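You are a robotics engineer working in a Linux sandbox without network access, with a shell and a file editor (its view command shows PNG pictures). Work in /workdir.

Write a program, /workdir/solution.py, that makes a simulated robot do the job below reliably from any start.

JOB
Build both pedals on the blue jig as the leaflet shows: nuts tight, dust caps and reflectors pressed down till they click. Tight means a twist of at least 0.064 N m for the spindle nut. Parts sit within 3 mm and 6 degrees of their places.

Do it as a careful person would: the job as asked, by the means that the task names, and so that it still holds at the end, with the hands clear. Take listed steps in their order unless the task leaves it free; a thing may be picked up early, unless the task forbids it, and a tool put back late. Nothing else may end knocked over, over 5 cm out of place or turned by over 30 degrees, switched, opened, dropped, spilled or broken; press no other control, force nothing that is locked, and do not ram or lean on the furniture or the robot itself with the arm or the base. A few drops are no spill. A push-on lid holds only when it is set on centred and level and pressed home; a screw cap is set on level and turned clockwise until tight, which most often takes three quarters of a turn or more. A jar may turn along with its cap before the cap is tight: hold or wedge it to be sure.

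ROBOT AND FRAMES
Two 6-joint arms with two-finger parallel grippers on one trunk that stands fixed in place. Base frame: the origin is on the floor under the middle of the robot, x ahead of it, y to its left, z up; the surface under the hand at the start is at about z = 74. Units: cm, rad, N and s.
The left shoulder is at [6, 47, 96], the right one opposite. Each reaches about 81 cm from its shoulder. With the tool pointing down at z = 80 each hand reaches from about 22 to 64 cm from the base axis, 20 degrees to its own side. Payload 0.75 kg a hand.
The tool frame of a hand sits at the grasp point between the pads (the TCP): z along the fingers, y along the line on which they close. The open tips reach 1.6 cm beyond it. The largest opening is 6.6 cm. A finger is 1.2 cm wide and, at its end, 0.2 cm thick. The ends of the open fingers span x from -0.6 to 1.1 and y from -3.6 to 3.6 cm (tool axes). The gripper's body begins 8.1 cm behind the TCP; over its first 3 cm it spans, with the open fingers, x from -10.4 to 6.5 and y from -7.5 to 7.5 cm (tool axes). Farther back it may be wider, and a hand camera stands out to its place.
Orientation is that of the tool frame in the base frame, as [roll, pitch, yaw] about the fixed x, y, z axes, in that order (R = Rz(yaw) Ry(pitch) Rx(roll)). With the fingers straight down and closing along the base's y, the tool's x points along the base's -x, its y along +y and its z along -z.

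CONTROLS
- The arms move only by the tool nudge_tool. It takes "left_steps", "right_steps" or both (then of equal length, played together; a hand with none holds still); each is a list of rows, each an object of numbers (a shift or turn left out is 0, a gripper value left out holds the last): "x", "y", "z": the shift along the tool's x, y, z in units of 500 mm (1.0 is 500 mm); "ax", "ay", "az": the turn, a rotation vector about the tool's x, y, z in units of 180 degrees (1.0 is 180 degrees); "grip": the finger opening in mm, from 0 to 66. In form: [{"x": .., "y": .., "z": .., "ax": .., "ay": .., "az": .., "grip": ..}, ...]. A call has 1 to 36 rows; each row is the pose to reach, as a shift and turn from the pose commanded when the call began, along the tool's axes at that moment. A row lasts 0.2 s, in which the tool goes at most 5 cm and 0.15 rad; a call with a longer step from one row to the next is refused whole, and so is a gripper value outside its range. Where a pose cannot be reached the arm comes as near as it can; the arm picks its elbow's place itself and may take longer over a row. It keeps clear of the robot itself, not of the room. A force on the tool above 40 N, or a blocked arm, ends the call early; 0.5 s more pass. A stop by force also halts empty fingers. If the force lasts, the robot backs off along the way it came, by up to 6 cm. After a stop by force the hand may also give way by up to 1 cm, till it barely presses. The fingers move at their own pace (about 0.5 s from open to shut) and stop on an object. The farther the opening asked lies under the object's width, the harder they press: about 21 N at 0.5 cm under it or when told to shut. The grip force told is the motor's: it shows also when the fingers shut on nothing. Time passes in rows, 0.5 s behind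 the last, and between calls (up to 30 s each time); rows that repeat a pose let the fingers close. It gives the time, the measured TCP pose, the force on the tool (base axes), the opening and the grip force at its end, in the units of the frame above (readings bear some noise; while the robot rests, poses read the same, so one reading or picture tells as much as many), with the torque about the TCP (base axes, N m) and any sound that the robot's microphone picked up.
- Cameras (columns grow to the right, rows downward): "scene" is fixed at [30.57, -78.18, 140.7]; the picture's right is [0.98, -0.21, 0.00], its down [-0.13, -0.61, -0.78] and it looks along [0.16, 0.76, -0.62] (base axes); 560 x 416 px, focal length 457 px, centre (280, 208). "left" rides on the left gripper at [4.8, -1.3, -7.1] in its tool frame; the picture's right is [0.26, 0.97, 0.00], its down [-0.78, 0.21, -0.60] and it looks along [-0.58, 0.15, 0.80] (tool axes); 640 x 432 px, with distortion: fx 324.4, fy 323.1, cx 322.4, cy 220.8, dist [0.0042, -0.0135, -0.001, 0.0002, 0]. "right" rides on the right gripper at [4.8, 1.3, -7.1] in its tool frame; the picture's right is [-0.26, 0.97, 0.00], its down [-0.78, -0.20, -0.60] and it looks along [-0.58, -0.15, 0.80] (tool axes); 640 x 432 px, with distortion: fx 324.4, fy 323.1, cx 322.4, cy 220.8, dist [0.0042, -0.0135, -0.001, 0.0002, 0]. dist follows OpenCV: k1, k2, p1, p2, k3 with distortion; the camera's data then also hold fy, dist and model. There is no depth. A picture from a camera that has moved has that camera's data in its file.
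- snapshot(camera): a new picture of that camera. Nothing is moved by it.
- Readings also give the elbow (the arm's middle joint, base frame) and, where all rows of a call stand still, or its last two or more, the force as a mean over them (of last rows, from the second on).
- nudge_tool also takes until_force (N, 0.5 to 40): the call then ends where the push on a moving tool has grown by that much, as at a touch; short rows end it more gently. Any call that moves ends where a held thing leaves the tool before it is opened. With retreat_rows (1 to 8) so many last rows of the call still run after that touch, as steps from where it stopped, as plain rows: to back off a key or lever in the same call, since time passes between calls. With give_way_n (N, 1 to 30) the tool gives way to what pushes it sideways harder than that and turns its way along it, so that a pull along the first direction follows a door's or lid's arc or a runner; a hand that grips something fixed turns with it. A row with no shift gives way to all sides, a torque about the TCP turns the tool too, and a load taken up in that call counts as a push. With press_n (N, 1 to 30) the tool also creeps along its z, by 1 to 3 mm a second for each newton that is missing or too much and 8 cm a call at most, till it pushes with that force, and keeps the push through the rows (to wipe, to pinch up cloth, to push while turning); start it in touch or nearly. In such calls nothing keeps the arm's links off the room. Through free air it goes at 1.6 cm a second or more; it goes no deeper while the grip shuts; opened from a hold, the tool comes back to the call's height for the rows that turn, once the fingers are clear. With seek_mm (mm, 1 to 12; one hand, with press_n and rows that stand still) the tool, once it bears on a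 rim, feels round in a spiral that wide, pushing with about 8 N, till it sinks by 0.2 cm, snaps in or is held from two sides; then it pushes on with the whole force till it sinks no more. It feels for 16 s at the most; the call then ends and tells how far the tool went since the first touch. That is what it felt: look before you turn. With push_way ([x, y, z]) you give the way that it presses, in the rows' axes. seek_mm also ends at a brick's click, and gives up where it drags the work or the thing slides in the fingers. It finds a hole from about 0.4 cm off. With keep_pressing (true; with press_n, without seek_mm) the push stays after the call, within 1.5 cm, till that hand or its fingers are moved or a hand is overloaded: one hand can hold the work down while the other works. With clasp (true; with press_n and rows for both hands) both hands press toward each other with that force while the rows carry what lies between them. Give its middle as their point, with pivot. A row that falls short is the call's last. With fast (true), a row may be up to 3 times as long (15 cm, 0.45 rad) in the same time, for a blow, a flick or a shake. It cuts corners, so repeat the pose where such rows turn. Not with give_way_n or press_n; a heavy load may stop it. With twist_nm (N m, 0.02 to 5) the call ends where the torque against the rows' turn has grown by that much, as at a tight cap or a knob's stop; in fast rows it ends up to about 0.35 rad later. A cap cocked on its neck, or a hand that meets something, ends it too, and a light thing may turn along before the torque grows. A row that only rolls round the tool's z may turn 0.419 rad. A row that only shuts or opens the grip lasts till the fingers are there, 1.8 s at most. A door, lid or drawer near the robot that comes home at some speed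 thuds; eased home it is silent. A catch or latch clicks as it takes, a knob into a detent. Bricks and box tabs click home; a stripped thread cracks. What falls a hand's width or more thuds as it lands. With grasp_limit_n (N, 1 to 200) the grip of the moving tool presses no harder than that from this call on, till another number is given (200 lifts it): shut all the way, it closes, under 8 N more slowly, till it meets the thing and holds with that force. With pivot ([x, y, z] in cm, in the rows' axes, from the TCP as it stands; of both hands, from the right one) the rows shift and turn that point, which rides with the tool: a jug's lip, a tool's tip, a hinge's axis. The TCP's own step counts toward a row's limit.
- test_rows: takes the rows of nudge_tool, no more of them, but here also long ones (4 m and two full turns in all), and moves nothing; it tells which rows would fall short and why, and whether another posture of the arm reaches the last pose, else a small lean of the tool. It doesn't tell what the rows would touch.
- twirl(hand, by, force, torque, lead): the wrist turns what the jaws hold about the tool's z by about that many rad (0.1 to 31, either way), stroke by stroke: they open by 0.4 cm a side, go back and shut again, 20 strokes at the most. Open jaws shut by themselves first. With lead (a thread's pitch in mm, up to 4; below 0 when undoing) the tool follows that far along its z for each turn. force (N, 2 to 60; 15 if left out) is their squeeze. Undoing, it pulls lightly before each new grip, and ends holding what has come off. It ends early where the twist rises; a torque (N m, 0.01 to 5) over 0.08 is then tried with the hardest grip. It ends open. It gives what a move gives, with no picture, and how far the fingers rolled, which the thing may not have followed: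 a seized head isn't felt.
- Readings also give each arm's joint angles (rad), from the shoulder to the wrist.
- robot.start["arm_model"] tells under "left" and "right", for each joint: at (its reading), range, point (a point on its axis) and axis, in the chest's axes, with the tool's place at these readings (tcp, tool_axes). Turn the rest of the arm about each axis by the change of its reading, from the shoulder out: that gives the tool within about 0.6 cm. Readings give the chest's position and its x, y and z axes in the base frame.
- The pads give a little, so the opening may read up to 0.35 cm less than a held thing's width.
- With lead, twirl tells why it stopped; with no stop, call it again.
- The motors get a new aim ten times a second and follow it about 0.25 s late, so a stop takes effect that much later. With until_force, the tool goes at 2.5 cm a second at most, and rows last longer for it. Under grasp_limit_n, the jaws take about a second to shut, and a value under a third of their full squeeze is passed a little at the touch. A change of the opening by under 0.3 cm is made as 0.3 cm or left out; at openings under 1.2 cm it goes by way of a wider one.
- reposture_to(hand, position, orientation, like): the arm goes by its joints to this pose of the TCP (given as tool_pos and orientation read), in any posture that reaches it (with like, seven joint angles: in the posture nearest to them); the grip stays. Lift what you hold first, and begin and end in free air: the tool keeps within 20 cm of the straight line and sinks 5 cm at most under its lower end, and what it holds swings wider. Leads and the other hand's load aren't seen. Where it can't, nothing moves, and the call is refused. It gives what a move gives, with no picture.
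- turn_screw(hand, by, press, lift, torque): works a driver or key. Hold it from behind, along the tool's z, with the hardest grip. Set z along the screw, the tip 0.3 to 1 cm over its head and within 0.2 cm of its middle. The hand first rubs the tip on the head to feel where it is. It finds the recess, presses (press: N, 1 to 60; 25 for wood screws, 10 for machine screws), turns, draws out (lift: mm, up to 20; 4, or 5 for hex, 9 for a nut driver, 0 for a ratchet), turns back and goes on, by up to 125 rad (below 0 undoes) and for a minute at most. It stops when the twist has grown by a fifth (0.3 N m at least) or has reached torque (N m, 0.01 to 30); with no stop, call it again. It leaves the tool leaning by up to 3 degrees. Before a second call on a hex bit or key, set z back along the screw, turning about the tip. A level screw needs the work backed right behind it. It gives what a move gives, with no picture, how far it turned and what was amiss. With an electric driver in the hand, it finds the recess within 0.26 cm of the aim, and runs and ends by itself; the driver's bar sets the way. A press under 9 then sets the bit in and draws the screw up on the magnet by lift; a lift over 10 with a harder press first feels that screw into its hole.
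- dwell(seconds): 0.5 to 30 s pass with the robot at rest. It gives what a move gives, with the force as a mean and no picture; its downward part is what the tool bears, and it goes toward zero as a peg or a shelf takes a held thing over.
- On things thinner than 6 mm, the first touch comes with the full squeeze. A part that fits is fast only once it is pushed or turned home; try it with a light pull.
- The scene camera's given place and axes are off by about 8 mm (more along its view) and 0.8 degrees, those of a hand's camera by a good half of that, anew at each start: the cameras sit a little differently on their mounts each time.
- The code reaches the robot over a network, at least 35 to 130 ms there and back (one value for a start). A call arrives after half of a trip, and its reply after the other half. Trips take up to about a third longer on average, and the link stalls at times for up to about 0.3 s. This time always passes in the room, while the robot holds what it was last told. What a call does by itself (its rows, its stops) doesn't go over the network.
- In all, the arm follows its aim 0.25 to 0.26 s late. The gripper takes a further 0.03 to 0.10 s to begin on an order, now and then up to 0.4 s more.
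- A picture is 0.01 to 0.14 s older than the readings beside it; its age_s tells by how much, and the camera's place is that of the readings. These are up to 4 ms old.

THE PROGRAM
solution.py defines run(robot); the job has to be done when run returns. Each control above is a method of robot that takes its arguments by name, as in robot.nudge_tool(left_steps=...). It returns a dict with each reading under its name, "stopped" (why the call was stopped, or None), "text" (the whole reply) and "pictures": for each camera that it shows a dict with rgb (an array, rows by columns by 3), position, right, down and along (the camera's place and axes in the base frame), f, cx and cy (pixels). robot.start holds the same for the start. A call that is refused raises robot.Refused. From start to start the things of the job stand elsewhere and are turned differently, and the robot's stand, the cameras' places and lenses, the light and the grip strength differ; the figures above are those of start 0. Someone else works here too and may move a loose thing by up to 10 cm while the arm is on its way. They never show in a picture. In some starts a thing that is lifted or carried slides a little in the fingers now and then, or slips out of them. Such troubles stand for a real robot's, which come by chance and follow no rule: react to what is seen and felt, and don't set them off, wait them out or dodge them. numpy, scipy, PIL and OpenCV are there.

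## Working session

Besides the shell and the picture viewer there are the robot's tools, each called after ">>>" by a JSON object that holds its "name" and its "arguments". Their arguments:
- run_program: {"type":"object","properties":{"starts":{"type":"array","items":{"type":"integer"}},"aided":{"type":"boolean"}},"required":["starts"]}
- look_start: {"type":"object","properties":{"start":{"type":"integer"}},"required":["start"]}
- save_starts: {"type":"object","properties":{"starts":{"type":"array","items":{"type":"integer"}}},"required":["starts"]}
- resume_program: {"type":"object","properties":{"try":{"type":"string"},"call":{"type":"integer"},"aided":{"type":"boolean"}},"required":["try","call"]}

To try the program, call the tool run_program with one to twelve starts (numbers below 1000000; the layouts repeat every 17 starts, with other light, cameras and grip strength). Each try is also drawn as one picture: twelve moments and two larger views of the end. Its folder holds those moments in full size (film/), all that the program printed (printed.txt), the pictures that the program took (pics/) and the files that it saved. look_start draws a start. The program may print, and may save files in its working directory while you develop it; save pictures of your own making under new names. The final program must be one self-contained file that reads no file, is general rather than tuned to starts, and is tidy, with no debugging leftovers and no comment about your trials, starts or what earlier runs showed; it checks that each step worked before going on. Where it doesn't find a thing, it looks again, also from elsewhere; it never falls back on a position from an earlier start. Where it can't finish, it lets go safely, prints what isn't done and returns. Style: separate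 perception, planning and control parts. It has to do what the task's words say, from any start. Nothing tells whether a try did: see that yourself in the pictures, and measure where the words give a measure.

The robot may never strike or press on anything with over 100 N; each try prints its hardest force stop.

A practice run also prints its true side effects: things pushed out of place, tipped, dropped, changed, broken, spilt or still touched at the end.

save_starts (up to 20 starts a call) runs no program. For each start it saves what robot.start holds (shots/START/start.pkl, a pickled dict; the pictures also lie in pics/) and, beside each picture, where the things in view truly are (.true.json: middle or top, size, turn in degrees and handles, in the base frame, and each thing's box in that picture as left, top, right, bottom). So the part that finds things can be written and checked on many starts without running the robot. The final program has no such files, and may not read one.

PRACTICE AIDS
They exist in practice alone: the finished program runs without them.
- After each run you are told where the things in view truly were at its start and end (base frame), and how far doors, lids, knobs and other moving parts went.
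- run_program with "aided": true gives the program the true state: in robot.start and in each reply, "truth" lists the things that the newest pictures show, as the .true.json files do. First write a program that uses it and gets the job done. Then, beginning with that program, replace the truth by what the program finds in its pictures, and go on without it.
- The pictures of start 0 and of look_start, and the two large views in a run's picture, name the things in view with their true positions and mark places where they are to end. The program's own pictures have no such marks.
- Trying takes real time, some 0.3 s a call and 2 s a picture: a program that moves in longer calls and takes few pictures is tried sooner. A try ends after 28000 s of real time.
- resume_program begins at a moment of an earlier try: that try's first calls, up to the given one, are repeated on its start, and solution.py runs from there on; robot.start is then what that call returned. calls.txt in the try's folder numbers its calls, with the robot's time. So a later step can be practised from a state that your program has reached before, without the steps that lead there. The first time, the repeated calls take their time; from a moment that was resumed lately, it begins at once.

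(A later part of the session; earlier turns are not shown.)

```bash
cd /workdir; cat src/p5_hand.py; sed -n 1,230p src/p6_scene.py
```

```text
# ======================================================================================
# Perception: where the hands truly are
# ======================================================================================

class Kinematics:
    """An arm's joints and its tool pose, from the shoulder. side is 1 on the left and -1 on the right."""

    UPPER, FORE, HAND = np.array([5.955, 0, 30]), 30.0, 19.973
    LOW = np.array([-2.9, -1.75, 0.42, -2.95, 0.1, -2.98])
    HIGH = np.array([2.9, 1.212, 3.0, 2.95, 2.12, 2.98])
    SPARE = np.array([0.1, 0.009, 0.08, 0.08, 0.05, 0.05])

    def __init__(self, side):
        self.sign = -side

    def forward(self, q):
        """The tool's pose, and a point on each joint's axis with that axis."""
        waist = rz(self.sign * q[0])
        elbow = waist @ ry(q[1]) @ self.UPPER
        forearm = waist @ ry(q[1] + q[2])
        wrist = elbow + self.FORE * forearm[:, 2]
        rolled = forearm @ rz(self.sign * q[3])
        axes = rolled @ ry(q[4]) @ rz(self.sign * q[5])
        points = np.array([0 * EZ, 0 * EZ, elbow, wrist, wrist, wrist])
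        lines = np.array([self.sign * EZ, waist[:, 1], waist[:, 1], self.sign * forearm[:, 2], rolled[:, 1],
                          self.sign * axes[:, 2]])
        return pose(wrist + self.HAND * axes[:, 2], axes), points, lines

    def jacobian(self, q, offset=(0, 0, 0)):
        """Shift and turn per joint of a point that rides on the tool."""
        tool, points, lines = self.forward(q)
        return np.vstack([np.cross(lines, apply(tool, offset) - points).T, lines.T])

    def solve(self, tool):
        """The joint angles, elbow up, that bring the tool to a pose, or to each of many, or stretch the arm toward it."""
        x, y, z = np.moveaxis(tool[..., :3, 3] - self.HAND * tool[..., :3, 2], -1, 0)
        upper, crank = math.hypot(*self.UPPER), math.atan2(self.UPPER[0], self.UPPER[2])
        bend = np.arccos(np.clip((x * x + y * y + z * z - upper ** 2 - self.FORE ** 2) / (2 * upper * self.FORE), -1, 1))
        waist = np.arctan2(y, x)
        lean = np.arctan2(np.hypot(x, y), z) - np.arctan2(self.FORE * np.sin(bend), upper + self.FORE * np.cos(bend))
        (cw, cp), (sw, sp) = np.cos([waist, lean + bend]), np.sin([waist, lean + bend])
        forearm = np.array([[cw * cp, sw * cp, -sp], [-sw, cw, 0 * cw], [cw * sp, sw * sp, cp]])
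        m = np.einsum('ij...,...jk->ik...', forearm, tool[..., :3, :3])
        return np.stack([self.sign * waist, lean - crank, bend + crank, self.sign * np.arctan2(m[1, 2], m[0, 2]),
                         np.arccos(np.clip(m[2, 2], -1, 1)), self.sign * np.arctan2(m[2, 1], -m[2, 0])], -1)

    def allows(self, q):
        return np.all((q > self.LOW) & (q < self.HIGH), axis=-1)

    def confine(self, q):
        return np.clip(q, self.LOW - self.SPARE, self.HIGH + self.SPARE)


class Links:
    """The joints' readings with their unknown offsets, as a frame of the belief."""

    def __init__(self, base, kinematics):
        self.parent, self.kinematics = base, kinematics
        self.reading, self.offsets = np.zeros(6), np.zeros(6)
        self.rows = base.belief.add(self, np.array([0.8, 0.8, 0.8, 2.0, 1.5, 4.0]) * DEG)

    def correct(self, delta):
        self.offsets = self.offsets + delta

    def placed(self, delta):
        above, jacobian = self.parent.placed(delta)
        tool, points, lines = self.kinematics.forward(self.reading + self.offsets + delta[self.rows])
        lines = lines @ above[:3, :3].T
        jacobian[:, self.rows] = np.vstack([np.cross(apply(above, points), lines).T, lines.T])
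        return above @ tool, jacobian

    @property
    def pose(self):
        return self.parent.pose @ self.kinematics.forward(self.reading + self.offsets)[0]


def camera_pose(picture):
    axes = np.column_stack([picture['right'], picture['down'], picture['along']])
    return pose(picture['position'], Rotation.from_matrix(axes).as_matrix())


class Hand:
    """The true tool, fingers and camera of one arm, as the readings and the pictures tell them."""

    SLACK = spread(0.05, 0.12)

    def __init__(self, belief, name, start):
        self.name, self.side = name, 1 if name == 'left' else -1
        self.kinematics = Kinematics(self.side)
        self.shoulder = np.array(start['arm_model'][name]['point'][1]) + start['chest position']
        self.links = Links(Frame(belief, None, pose(self.shoulder), spread(0.4, 0.4)), self.kinematics)
        self.flange = Frame(belief, self.links, pose(), spread(0.1, 0.2))
        self.tool = Frame(belief, self.flange, pose(), self.SLACK)
        self.mount = inverse(self._reading(start)) @ camera_pose(start['pictures'][name])
        self.camera = Frame(belief, self.tool, self.mount, spread(0.4, 0.4))
        self.fingers = [Thing(belief, 'finger', finger_shape(s), self.tool, pose(), spread(0, 0)) for s in (-1, 1)]
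        self.read_pose = self.latest = self._reading(start)
        self.gap, self.squeeze, self.force, self.torque = 0.0, 0.0, np.zeros(3), np.zeros(3)
        self.read(start)

    def _reading(self, reply):
        return pose(reply[self.name + '_tool_pos'], Rotation.from_euler('xyz', reply[self.name + '_orientation']).as_matrix())

    def read(self, reply):
        self.gap, self.squeeze = reply[self.name + '_finger_gap'], reply[self.name + '_gripper_force']
        self.force, self.torque = (np.array(reply[self.name + key], float) for key in ('_ft_force', '_torque'))
        self.latest = self._reading(reply)
        self.moved_to(self.latest, self.gap)

    def moved_to(self, reading, gap):
        """Takes a new reading; what the last pictures told about the slack fades with the way gone."""
        for finger, s in zip(self.fingers, (-1, 1)):
            finger.reset(self.tool, pose(EY * s * gap / 2), spread([0, 0.02, 0], 0))
        way = np.linalg.norm(reading[:3, 3] - self.read_pose[:3, 3]) / 25 + 0.002
        way += np.linalg.norm(turn_vector(reading[:3, :3] @ self.read_pose[:3, :3].T))
        keep, tool = math.exp(-way), self.tool
        tool.local = pose(keep * tool.local[:3, 3], turn(keep * turn_vector(tool.local[:3, :3])))
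        tool.belief.cov[tool.rows] *= keep
        tool.belief.cov[:, tool.rows] *= keep
        tool.loosen(self.SLACK * math.sqrt(1 - keep ** 2))
        self.read_pose = reading
        self.links.reading = self.kinematics.solve(shifted(reading, -self.shoulder))

    @property
    def joints(self):
        return self.links.reading

    def joints_for(self, tool):
        """The readings at which the true tool has a pose."""
        local = inverse(self.links.parent.pose) @ tool @ inverse(self.flange.local @ self.tool.local)
        return self.kinematics.solve(local) - self.links.offsets

    def tool_at(self, joints):
        local = self.kinematics.forward(joints + self.links.offsets)[0]
        return self.links.parent.pose @ local @ self.flange.local @ self.tool.local

    def reaches(self, tool):
        return self.kinematics.allows(self.joints_for(tool))


# ======================================================================================
# Perception: finding the things
# ======================================================================================

PALETTE = ('table', 'wood', 'jig', 'green', 'orange', 'black', 'white')
TELLTALE = {'body': 'green', 'cap': 'black', 'seal': 'black', 'reflector': 'orange'}
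BACKDROPS = {'table': 0.05, 'wood': 0.12, 'jig': 0.25, 'plate': 0.14}
TABLE_AREA = np.array([[18.0, -61.0], [92.0, 61.0]])
SPINS = tuple(spread(0.003, [0.03, 0.03, degrees]) for degrees in (1.5, 6, 14))


class Mishap(Exception):
    """A step went wrong; the text says how."""


def grown(mask, pixels):
    return cv2.dilate(mask.astype(np.uint8), np.ones((2 * pixels + 1,) * 2, np.uint8)) > 0


def on_table(points):
    return np.all((points[..., :2] > TABLE_AREA[0]) & (points[..., :2] < TABLE_AREA[1]), axis=-1)


class HandView(View):
    """A picture by a hand's camera, with the colour class of each pixel and what the fingers leave free."""

    def __init__(self, picture, hand, things):
        super().__init__(picture, hand.camera, things + hand.fingers)
        self.hand, self.reading, self.gap = hand, camera_pose(picture) @ inverse(hand.mount), hand.gap
        self.recall()
        self.fit(hand.fingers)

    def recall(self, things=None):
        """Puts the hand back, in the belief, to where it took this picture, and takes up things found since."""
        self.hand.moved_to(self.reading, self.gap)
        if things is not None:
            self.things = things + self.hand.fingers
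        return self

    def free(self):
        covered = sum(self.silhouette(finger.shape.solids, finger.pose) for finger in self.hand.fingers)
        return ~grown(covered, 8)

    def classes(self):
        """Each pixel's place in the palette; the table tells the light's colour."""
        smooth = cv2.GaussianBlur(self.features, (0, 0), 0.8)
        table = self.free & (np.abs(smooth - NOMINAL[COLOUR_ID['table']]) < [0.45, 0.12, 0.17]).all(2)
        if table.mean() > 0.03:
            smooth -= (np.median(smooth[table], axis=0) - NOMINAL[COLOUR_ID['table']]) * [1, 0.6, 0.6]
        errors = [np.square(smooth - NOMINAL[COLOUR_ID[name]]) @ np.float32([0.3, 1, 1]) for name in PALETTE]
        return np.argmin(errors, axis=0).astype(np.uint8)

    def coloured(self, name):
        return self.free & (self.classes == PALETTE.index(name))

    def _backdrop(self):
        """The colour of the bare top that each pixel should show, or -1 where a known thing is in the way."""
        expected = np.full(self.free.shape, COLOUR_ID['table'])
        solids = [(thing, k, thing.pose) for thing in self.things for k in range(len(thing.shape.solids))]
        for thing, k, place in sorted(solids, key=lambda one: apply(one[2], one[0].shape.solids[one[1]])[:, 2].max()):
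            solid = thing.shape.solids[k]
            expected[self.silhouette([solid], place) > 0] = -1
            if (thing.name, k) in (('tray', 0), ('jig', 0), ('jig', 1)):
                expected[self.silhouette([solid[solid[:, 2] == solid[:, 2].max()]], place) > 0] = thing.shape.colours[k]
        return expected

    def evidence(self, kind):
        """Per pixel, from 1 where a part of a kind seems to show to -1 where a bare top does; 0 where that can't be told.
        A part with no colour of its own shows by differing from the top around it by more than that top varies."""
        expected, smooth = self._backdrop(), cv2.GaussianBlur(self.features, (0, 0), 1.0)
        result = np.zeros(expected.shape, np.float32)
        for name, variation in BACKDROPS.items():
            area = self.free & ~grown(expected != COLOUR_ID[name], 3)
            if kind in TELLTALE:
                result[area] = (2.0 * self.coloured(TELLTALE[kind])[area] - 1) * ((name, TELLTALE[kind]) != ('plate', 'black'))
            elif area.any():
                filled = np.where(area[..., None], self.rgb, np.median(self.rgb[area], axis=0).astype(np.uint8))
                change = (smooth - colour_features(cv2.medianBlur(filled, 51)))[area]
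                change[:, 0] *= np.where(change[:, 0] > 0, 0.7, 0.3)
                result[area] = np.clip(2 * np.linalg.norm(change, axis=1) / variation - 2, -1, 1)
        return cv2.GaussianBlur(result, (0, 0), 1.0)


class Hunt:
    """Searches the evidence of some views for the poses of a part that agree with it best."""

    def __init__(self, scene, part, views):
        self.scene, self.shape, self.rng = scene, part.shape, np.random.default_rng(0)
        self.ways = RESTS[part.name] + LANDINGS[part.name]
        self.maps = [(view, inverse(view.recall(scene.things).camera.pose), view.evidence(part.name)) for view in views]
        points = part.shape.surface(part.shape.radius / 8)[len(part.shape.points):]
        self.points = self.rng.permutation(points)[:70] - part.shape.middle

    def _evidence(self, points):
        """The sum over the views of the evidence at points, which come in rows."""
        total, middle = np.zeros(points.shape[:2]), points.mean((0, 1))
        for view, camera, evidence in self.maps:
            if np.ptp(points) > 60 or view.inside(view.project(apply(camera, middle)), -120):
                total += cv2.remap(evidence, view.project(apply(camera, points)).astype(np.float32), None, cv2.INTER_LINEAR)
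        return total

    def agreement(self, middles, axes):
        """How well each of many poses agrees with the views, less a toll for sinking into a top or hovering over it."""
        points = middles[:, None] + self.points @ axes.transpose(0, 2, 1)
        heights = points[..., 2] - self.scene.level_at(points.reshape(-1, 3)).reshape(points.shape[:2])
        toll = np.maximum(-heights.min(1) - 0.2, 0) * 0.3 + np.maximum(heights.min(1) - 0.2, 0) * 0.06
        return self._evidence(points).mean(1) - toll

    def _seeds(self, near, within):
        """The points on or over the tops where the views agree most that something is."""
        grid = np.stack(np.meshgrid(*(np.arange(low, high, 0.4) for low, high in TABLE_AREA.T), [0.0], indexing='ij'), -1)[:, :, 0]
        grid[..., 2] = self.scene.level_at(grid.reshape(-1, 3)).reshape(grid.shape[:2])
        layers = np.array([grid + share * self.shape.radius * EZ for share in (0.1, 0.4, 1)])
        values = np.array([cv2.blur(self._evidence(layer), (3, 3)) for layer in layers])
        values[:, np.linalg.norm((grid - near)[..., :2], axis=2) > within] = 0
        for _ in range(8):
            best = np.unravel_index(np.argmax(values), values.shape)
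            if values[best] < 0.25:
                return
            yield layers[best]
            values[np.linalg.norm((layers - layers[best])[..., :2], axis=3) < max(self.shape.radius * 0.7, 2)] = 0

    def _evolve(self, middles, axes, level):
        """Improves poses by ever smaller random changes, on their level or in all ways; gives the best and its agreement."""
        for size in (1, 1, 0.7, 0.5, 0.35, 0.25, 0.15):
            scores = self.agreement(middles, axes)
            best = np.argsort(-scores)[:10][np.arange(240) % 10]
            shifts, turns = self.rng.normal(size=(2, 240, 3)) * size * (np.arange(240) >= 10)[:, None]
            shifts, turns = (shifts * [1, 1, 0], turns * EZ) if level else (shifts, turns)
            middles = middles[best] + shifts * (0.3 + 0.1 * self.shape.radius)
            axes = Rotation.from_rotvec(turns * 0.25).as_matrix() @ axes[best]
        return scores.max(), pose(middles[0] - axes[0] @ self.shape.middle, axes[0])

    def poses(self, near, within):
        """The best poses near a point, each with its agreement and whether it rests level."""
        found = []
        for seed, way in itertools.product(self._seeds(near, within), self.ways):
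            axes = Rotation.from_rotvec(np.outer(self.rng.uniform(0, 2 * math.pi, 600), EZ)).as_matrix() @ way
            middles = seed - np.einsum('ijk,ik->ij', axes, self.rng.choice(self.points, 600))
            middles[:, 2] = self.scene.level_at(middles) + apply(resting(self.shape, way, 0 * EZ), self.shape.middle)[2]
            found += [(*self._evolve(middles, axes, level), level) for level in (True, False)]
        return sorted(found, key=lambda one: -one[0])


def best_patch(views, colour, level, patch, rim, yaws, allowed=lambda places: True):
    """The pose on the table at which a patch of a colour, with other colours in a rim round it, fits the views best.
    Patch and rim are rectangles given by two corners."""
    cell = 0.5
    grid = np.stack(np.meshgrid(*(np.arange(low, high, cell) for low, high in TABLE_AREA.T), [level], indexing='ij'), -1)[:, :, 0]
    votes, seen = np.zeros(grid.shape[:2]), np.zeros(grid.shape[:2])
    for view in views:
        pixels = view.recall().pixels(grid).astype(np.float32)
        visible, coloured = (cv2.remap(mask.astype(np.uint8), pixels, None, cv2.INTER_NEAREST)
                             for mask in (view.free, view.coloured(colour)))
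        votes, seen = votes + 2.0 * coloured - visible, seen + visible
    span = np.arange(-50, 51) * cell
    best = (-np.inf, None)
    for yaw in yaws:
        local = np.stack(np.meshgrid(span, span, indexing='ij'), -1) @ rz(yaw)[:2, :2]
        inner, outer = (np.all((local > corners[0]) & (local < corners[1]), axis=2) for corners in (patch, rim))
        score = cv2.filter2D(votes / (seen + 0.5), -1, 2.0 * inner - outer, borderType=cv2.BORDER_CONSTANT)
        place = np.unravel_index(np.argmax(np.where(allowed(grid), score, -np.inf)), score.shape)
        best = max(best, (score[place] / outer.sum(), pose(grid[place], rz(yaw))), key=lambda pair: pair[0])
    return best


class Part(Thing):
    """A part of a pedal. Its state is 'lost', 'free', 'held' or 'built'; a held one has a holder and a grasp."""

    def __init__(self, belief, kind):
        super().__init__(belief, kind, SHAPES[kind], None, pose(), spread(0, 0))
        self.state, self.holder, self.grasp = 'lost', None, None

    @property
    def centre(self):
        return apply(self.pose, self.shape.middle)

    def lose(self):
        self.attach(None)
        self.state, self.holder = 'lost', None


class Pedal:
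    """One socket of the jig. A spindle rocks in it under a push, so all that is built rides on a frame that may sway."""

    def __init__(self, jig, side):
        self.side, self.body = side, None
        self.seat = Frame(jig.belief, jig, pose((0, side * SOCKET_Y, SOCKET_FLOOR)), spread(0.03, [0.4, 0.4, 0]))
        self.sway = Frame(jig.belief, self.seat, pose(), spread(0, 0))

    def rock(self, degrees, rise=0.0):
        """Expects the spindle upright and seated, give or take an angle and a height."""
        self.sway.reset(self.seat, pose(), spread([degrees / 60, degrees / 60, degrees / 30 + rise], [degrees, degrees, 0]))

    @property
    def yaw(self):
        """The body's turn against the jig's own axes; in line with the jig it is a quarter turn."""
        return math.atan2(self.body.local[1, 0], self.body.local[0, 0])


class Scene:
    """The hands, the fixed things and the parts, as far as they are known."""

    def __init__(self, robot):
        self.robot, self.belief = robot, Belief()
        self.hands = [Hand(self.belief, name, robot.start) for name in ('left', 'right')]
        self.jig = Thing(self.belief, 'jig', jig_shape(), None, pose(), spread(0, 0))
        self.leaflet = Thing(self.belief, 'leaflet', leaflet_shape(), None, pose(), spread(0, 0))
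        self.trays = {side: Thing(self.belief, 'tray', tray_shape(side), None, pose(), spread(0, 0)) for side in (1, -1)}
        self.kits = {side: [Part(self.belief, name.strip(' 12')) for name in (*TRAY_PLACES, 'body', 'cap')] for side in (1, -1)}
        self.parts = self.kits[1] + self.kits[-1]
        self.pedals = {side: Pedal(self.jig, side) for side in (1, -1)}
        self.fixed = []

    @property
    def floor(self):
        """The height over which only known things stand."""
        return TABLE if self.fixed else TABLE + 16

    @property
    def things(self):
        return self.fixed + [part for part in self.parts if part.state != 'lost']

    def view(self, hand):
        return HandView(self.robot.snapshot(camera=hand.name)['pictures'][hand.name], hand, self.things)

    @contextlib.contextmanager
    def recalling(self):
```

```bash
cd /workdir; sed -n 231,400p src/p6_scene.py; cat dev/fd.py tmp/cases.py tmp/s3.py
```

```text
        """Lets older views be used, and afterwards puts the hands back where they are."""
        yield
        for hand in self.hands:
            hand.moved_to(hand.latest, hand.gap)

    @contextlib.contextmanager
    def imagining(self, moves):
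        """Lets parts stand elsewhere for a while; each move is a part, a parent frame and a pose in it."""
        before = [(part, part.parent, part.local) for part, _, _ in moves]
        for part, parent, local in moves:
            part.parent, part.local = parent, local
        yield
        for part, parent, local in before:
            part.parent, part.local = parent, local

    def group(self, base):
        """A fixed thing with the parts that stand in it."""
        def root(frame):
            return root(frame.parent) if frame.parent else frame
        return [thing for thing in self.things if root(thing) is base]

    def anchor(self, view, skip=()):
        """Fits the jig and the trays with what they hold, which also tells where the hand is."""
        supports = [(view.fit([thing for thing in self.group(base) if thing not in skip]), view.count)
                    for base in (self.jig, *self.trays.values())]
        return sum(support * count for support, count in supports) / (sum(count for _, count in supports) + 1)

    def lay_out(self, views):
        """Finds the jig, the trays with their parts and the leaflet in views from above; tells whether it did."""
        rough = spread([1.0, 1.0, 0.01], [0.01, 0.01, 3])
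        score, place = best_patch(views, 'jig', TABLE + JIG_TOP, ((-1.8, -9.2), (1.8, 9.2)), ((-4, -12), (4, 12)),
                                  np.arange(-88, 90, 4) * DEG)
        self.jig.reset(None, shifted(place, -JIG_TOP * EZ), rough)
        for side, tray in self.trays.items():
            found, place = best_patch(views, 'wood', TABLE + TRAY_HEIGHT, ((-11.5, -12.5), (11.5, 12.5)), ((-14, -15), (14, 15)),
                                      np.arange(-45, 46, 3) * DEG, lambda at: side * (at[..., 1] - self.jig.position[1]) > 5)
            tray.reset(None, place @ pose(-tray.shape.centres[0] * [1, 1, 0]), rough)
            score = min(score, found)
            for part, at in zip(self.kits[side], TRAY_PLACES.values()):
                yaw = {'nut': 30, 'reflector': 90}.get(part.name, 0) * DEG
                part.reset(tray, pose(np.multiply(at, [1, side, 1]), rz(yaw)), spread([0.06, 0.06, 0.02], [0.5, 0.5, 2]))
                part.state = 'free'
        if score < 0.15:
            return False
        self.fixed = [self.jig, *self.trays.values()]
        views = sorted(views, key=lambda view: -np.sum(view.coloured('wood')) - 4 * np.sum(view.coloured('jig')))
        supports = [self.anchor(view.recall(self.things)) for view in views]
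        _, place = best_patch(views, 'white', TABLE, ((0, -21), (5, 21)), ((-3, -23), (5, 23)), np.arange(-30, 31, 3) * DEG,
                              lambda at: at[..., 0] > self.jig.position[0] + 5)
        self.leaflet.reset(None, place, rough)
        self.fixed.append(self.leaflet)
        for view in views:
            view.recall(self.things).fit([self.leaflet])
        return np.median(supports) > 0.5

    def level_at(self, points):
        """The height of the table, tray or jig under each point."""
        levels = np.full(len(points), TABLE)
        for thing, solid in ((self.trays[1], 0), (self.trays[-1], 0), (self.jig, 0), (self.jig, 1)):
            corners, local = thing.shape.solids[solid], apply(inverse(thing.pose), points)
            over = np.all((local > corners.min(0))[:, :2] & (local < corners.max(0))[:, :2], axis=1)
            levels[over] = thing.position[2] + corners[:, 2].max()
        return levels

    def _guesses(self, view, part, blob, unknown):
        """Resting poses of a part whose silhouettes cover a blob, each with its overlap."""
        def middle(mask):
            moments = cv2.moments(mask.astype(np.uint8), True)
            return np.array([moments['m10'], moments['m01']]) / max(moments['m00'], 1)

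        shape, pixel, area, guesses = part.shape, middle(blob), blob.sum(), []
        for (name, (axes, height)), rise in itertools.product(RESTS[part.name].items(), (0, 0.5, TRAY_HEIGHT, JIG_TOP)):
            centre = view.on_level(pixel, TABLE + rise + height + (axes @ shape.middle)[2])
            around = centre + 0.3 * shape.radius * np.array([0 * EX, EX, -EX, EY, -EY])
            if not on_table(centre) or np.abs(self.level_at(around) - TABLE - rise).min() > 0.2:
                continue
            lying = abs(axes[2, 2]) < 0.5
            for yaw in np.arange(0, 360 if lying else {'body': 180, 'nut': 60}.get(part.name, 1), 15) * DEG:
                place = pose(centre - rz(yaw) @ axes @ shape.middle, rz(yaw) @ axes)
                covered = view.silhouette(shape.solids, place) & unknown
                if 0.3 * area < covered.sum() < 3 * area:
                    place = shifted(place, centre - view.on_level(middle(covered), centre[2]))
                    whole = view.silhouette(shape.solids, place)
                    shared = np.sum(whole & blob)
                    overlap = shared / (np.sum(whole & unknown) + area - shared)
                    guesses.append((overlap * min(1, 1.5 * shared / max(whole.sum(), 1)), name, place))
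        return sorted(guesses, key=lambda guess: -guess[0])

    def spot(self, part, views, near=None, within=np.inf):
        """Looks for a loose part among what the views leave unexplained; tells whether it was found."""
        last, known, part.state, blobs = part.pose, int(on_table(part.position) and part.position[2] < TABLE + 6), 'lost', []
        for view in views:
            mask, unknown = view.recall(self.things).strange(part.name)
            count, labels, sizes, centres = cv2.connectedComponentsWithStats(grown(mask, 2).astype(np.uint8))
            for k in range(1, count):
                at = view.on_level(centres[k], TABLE + 1)
                size = sizes[k, 2:4].max() * np.linalg.norm(at - view.camera.position) / view.focal[0] / part.shape.radius
                if 0.9 < size < 6 and (near is None or np.linalg.norm((at - near)[:2]) < within):
                    guesses = self._guesses(view, part, mask & (labels == k), unknown)
                    blobs += [(guesses, view)] if guesses and guesses[0][0] > 0.3 else []
        tries = sorted(blobs, key=lambda blob: -blob[0][0][0])[:6] or [([], views[0])] * known
        for guesses, view in tries:
            places = [last] * known
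            for rest in RESTS[part.name]:
                places += [place for _, name, place in guesses if name == rest][:3]
            if self._place(part, view.recall(self.things + [part]), places):
                for other in views:
                    if other is not view:
                        other.recall(self.things).fit([part])
                return True
        part.reset(None, last, spread(0, 0))
        return False

    def _place(self, part, view, places):
        """Takes the best fitting of some poses for a part, level or leaning; tells whether one fits."""
        def score(place, doubt):
            part.reset(None, place, doubt)
            support, delta, _ = view.match([part])
            points = apply(part.placed(delta)[0], part.shape.middle + 0.85 * (part.shape.points - part.shape.middle))
            sunk = np.any(points[:, 2] < self.level_at(points) - 0.35)
            return 0 if sunk or view.count < 14 else support + 0.6 * view.likeness(part, delta)

        level, leaning = spread([0.4, 0.4, 0.04], [1, 1, 8]), spread([0.5, 0.5, 0.4], 12)
        options = sorted(((score(place, level), place, level) for place in places), key=lambda option: -option[0])
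        options += [(score(place, leaning) - 0.08, place, leaning) for _, place, _ in options[:3]
                    if self.level_at(apply(place, 1.2 * part.shape.points)).max() > TABLE]
        best, place, doubt = max(options, key=lambda option: option[0])
        part.reset(None, place, doubt)
        if best > 0 and view.fit([part], 0.55) >= 0.55:
            part.state = 'free'
        return part.state == 'free'

    @staticmethod
    def confirms(view, part):
        """Whether a view shows a part where it is thought to be, by its edges and its colours.
        The collar under a seal has the same edges and mirrors dark things, so a seal has to show more clearly."""
        return view.fit([part]) * view.presence(part) > (0.6 if part.name == 'seal' else 0.22)

    def follow_spin(self, view, body):
        """Fits a body that may have turned on its spindle. If it has turned far, the green in the view tells how far."""
        def overlap(by):
            covered = (view.silhouette(body.shape.solids, body.pose @ pose(axes=rz(by))) > 0) & clear
            return 2 * np.sum(covered & view.coloured('green')) - np.sum(covered)

        if view.track(body, SPINS, body.pose, 0.55) < 0.55:
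            before, clear = body.local, view.free.copy()
            for other in self.things:
                if other.name == 'body' and other is not body:
                    clear &= view.silhouette(other.shape.solids, other.pose) == 0
            body.local = before @ pose(axes=rz(max(np.arange(-90, 90, 5) * DEG, key=overlap)))
            if view.track(body, SPINS[1:], body.pose, 0.55) < 0.55:
                body.local = before

    def check_loose(self, view, skip):
        """Gives up the places of loose parts that should show in a view and don't: they have been moved."""
        for part in self.parts:
            if part.state == 'free' and part.parent is None and part is not skip and part.name in TELLTALE:
                if view.fit([part]) < 0.3 and view.count > 45:
                    part.lose()
"""offline cases for the finder: case(run, ck, first, last) -> job, views"""
import sys, os, glob, pickle, copy, cv2, re, time
os.makedirs('/workdir/tmp/re', exist_ok=True); os.chdir('/workdir/tmp/re')
exec(compile(''.join(open(f).read() for f in sorted(glob.glob('/workdir/src/p*.py')) + ['/workdir/dev/rec.py']), 'solution.py', 'exec'))
print = builtins.print
def load_calls(run):
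    calls = {}; f = open(run + '/calls.pkl', 'rb')
    while True:
        try: c = pickle.load(f); calls[c[0]] = c
        except Exception: return calls
def case(name, ck, first, last):
    run = '/workdir/runs/' + name; calls = load_calls(run)
    pngs = sorted((p for p in glob.glob(run + '/pics/*.png') if not os.path.basename(p).startswith('000')), key=lambda p: int(os.path.basename(p).split('_')[0]))
    shots = dict(zip([n for n, c in calls.items() if c[1] == 'snapshot'], pngs))
    job = restore(f'{run}/ck/{ck}.pkl', None); scene, views = job.scene, []
    for n in range(first, last + 1):
        if n in shots:
            side, picture = next(iter(calls[n][3]['pictures'].items())); picture = dict(picture, rgb=cv2.imread(shots[n])[..., ::-1].copy())
            hand = next(h for h in scene.hands if h.name == side)
            hand.read(calls[max(k for k in calls if k < n and side + '_tool_pos' in calls[k][3])][3])
            views.append(HandView(picture, hand, scene.things)); views[-1].number = n; views[-1].free; scene.anchor(views[-1])
    return job, views
def overlay(view, things, rgb=None):
    im = (view.rgb if rgb is None else rgb).copy(); zero = view.belief.zero()
    view.recall([t for t in view.things if t.name != 'finger' and t not in things] + things)
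    for o in view.outlines(things, zero, 4.0):
        for p in view._motion(o, zero)[0]: cv2.circle(im, tuple((p * 16).clip(-9e4, 9e4).astype(int).tolist()), 14, (255, 0, 255), -1, cv2.LINE_AA, 4)
    return im
def sheet(ims, cols, scale, path='/workdir/tmp/a.png'):
    ims = [cv2.resize(i, None, fx=scale, fy=scale, interpolation=cv2.INTER_AREA) for i in ims]
    h, w = max(i.shape[0] for i in ims), max(i.shape[1] for i in ims); W = np.zeros((h * -(-len(ims) // cols), w * cols, 3), np.uint8)
    for j, im in enumerate(ims): W[j // cols * h:j // cols * h + im.shape[0], j % cols * w:j % cols * w + im.shape[1]] = im
    cv2.imwrite(path, W[..., ::-1])
def label(im, text):
    im = np.ascontiguousarray(im); cv2.putText(im, text, (4, 24), 0, 0.8, (255, 0, 0), 2, 16); return im
CASES = [('043_start112', 50, 55, 91), ('043_start113', 47, 48, 57), ('043_start114', 81, 86, 120), ('043_start115', 48, 49, 80), ('043_start116', 50, 55, 64),
 ('043_start117', 41, 42, 73), ('043_start118', 48, 53, 84), ('043_start119', 46, 47, 79), ('043_start120', 49, 54, 85), ('043_start121', 118, 123, 135)]
exec(open('/workdir/dev/fd.py').read())
exec(open('/workdir/tmp/cases.py').read())
def old(job):
    job.scene.jig.shape = jig_shape()
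ims = []
for c in CASES[int(sys.argv[1]):int(sys.argv[2])]:
    job, views = case(c[0], c[1], c[2], c[2] + 9); old(job); views = views[:3]
    part = next(p for p in job.scene.parts if p.state == 'lost'); t = time.time()
    hunt = Hunt(job.scene, part, views); t1 = time.time() - t; found = hunt.poses(part.centre, 30)
    print(c[0], '%.1f %.1f' % (t1, time.time() - t), len(found))
    for s, T, level in found[:4]: part.local = T; print('   %.2f' % s, level, where(part))
    part.local = found[0][1]
    for v in views: ims.append(label(overlay(v, [part]), '%s %d' % (c[0][-3:], v.number)))
sheet(ims, 6, 0.5)
```

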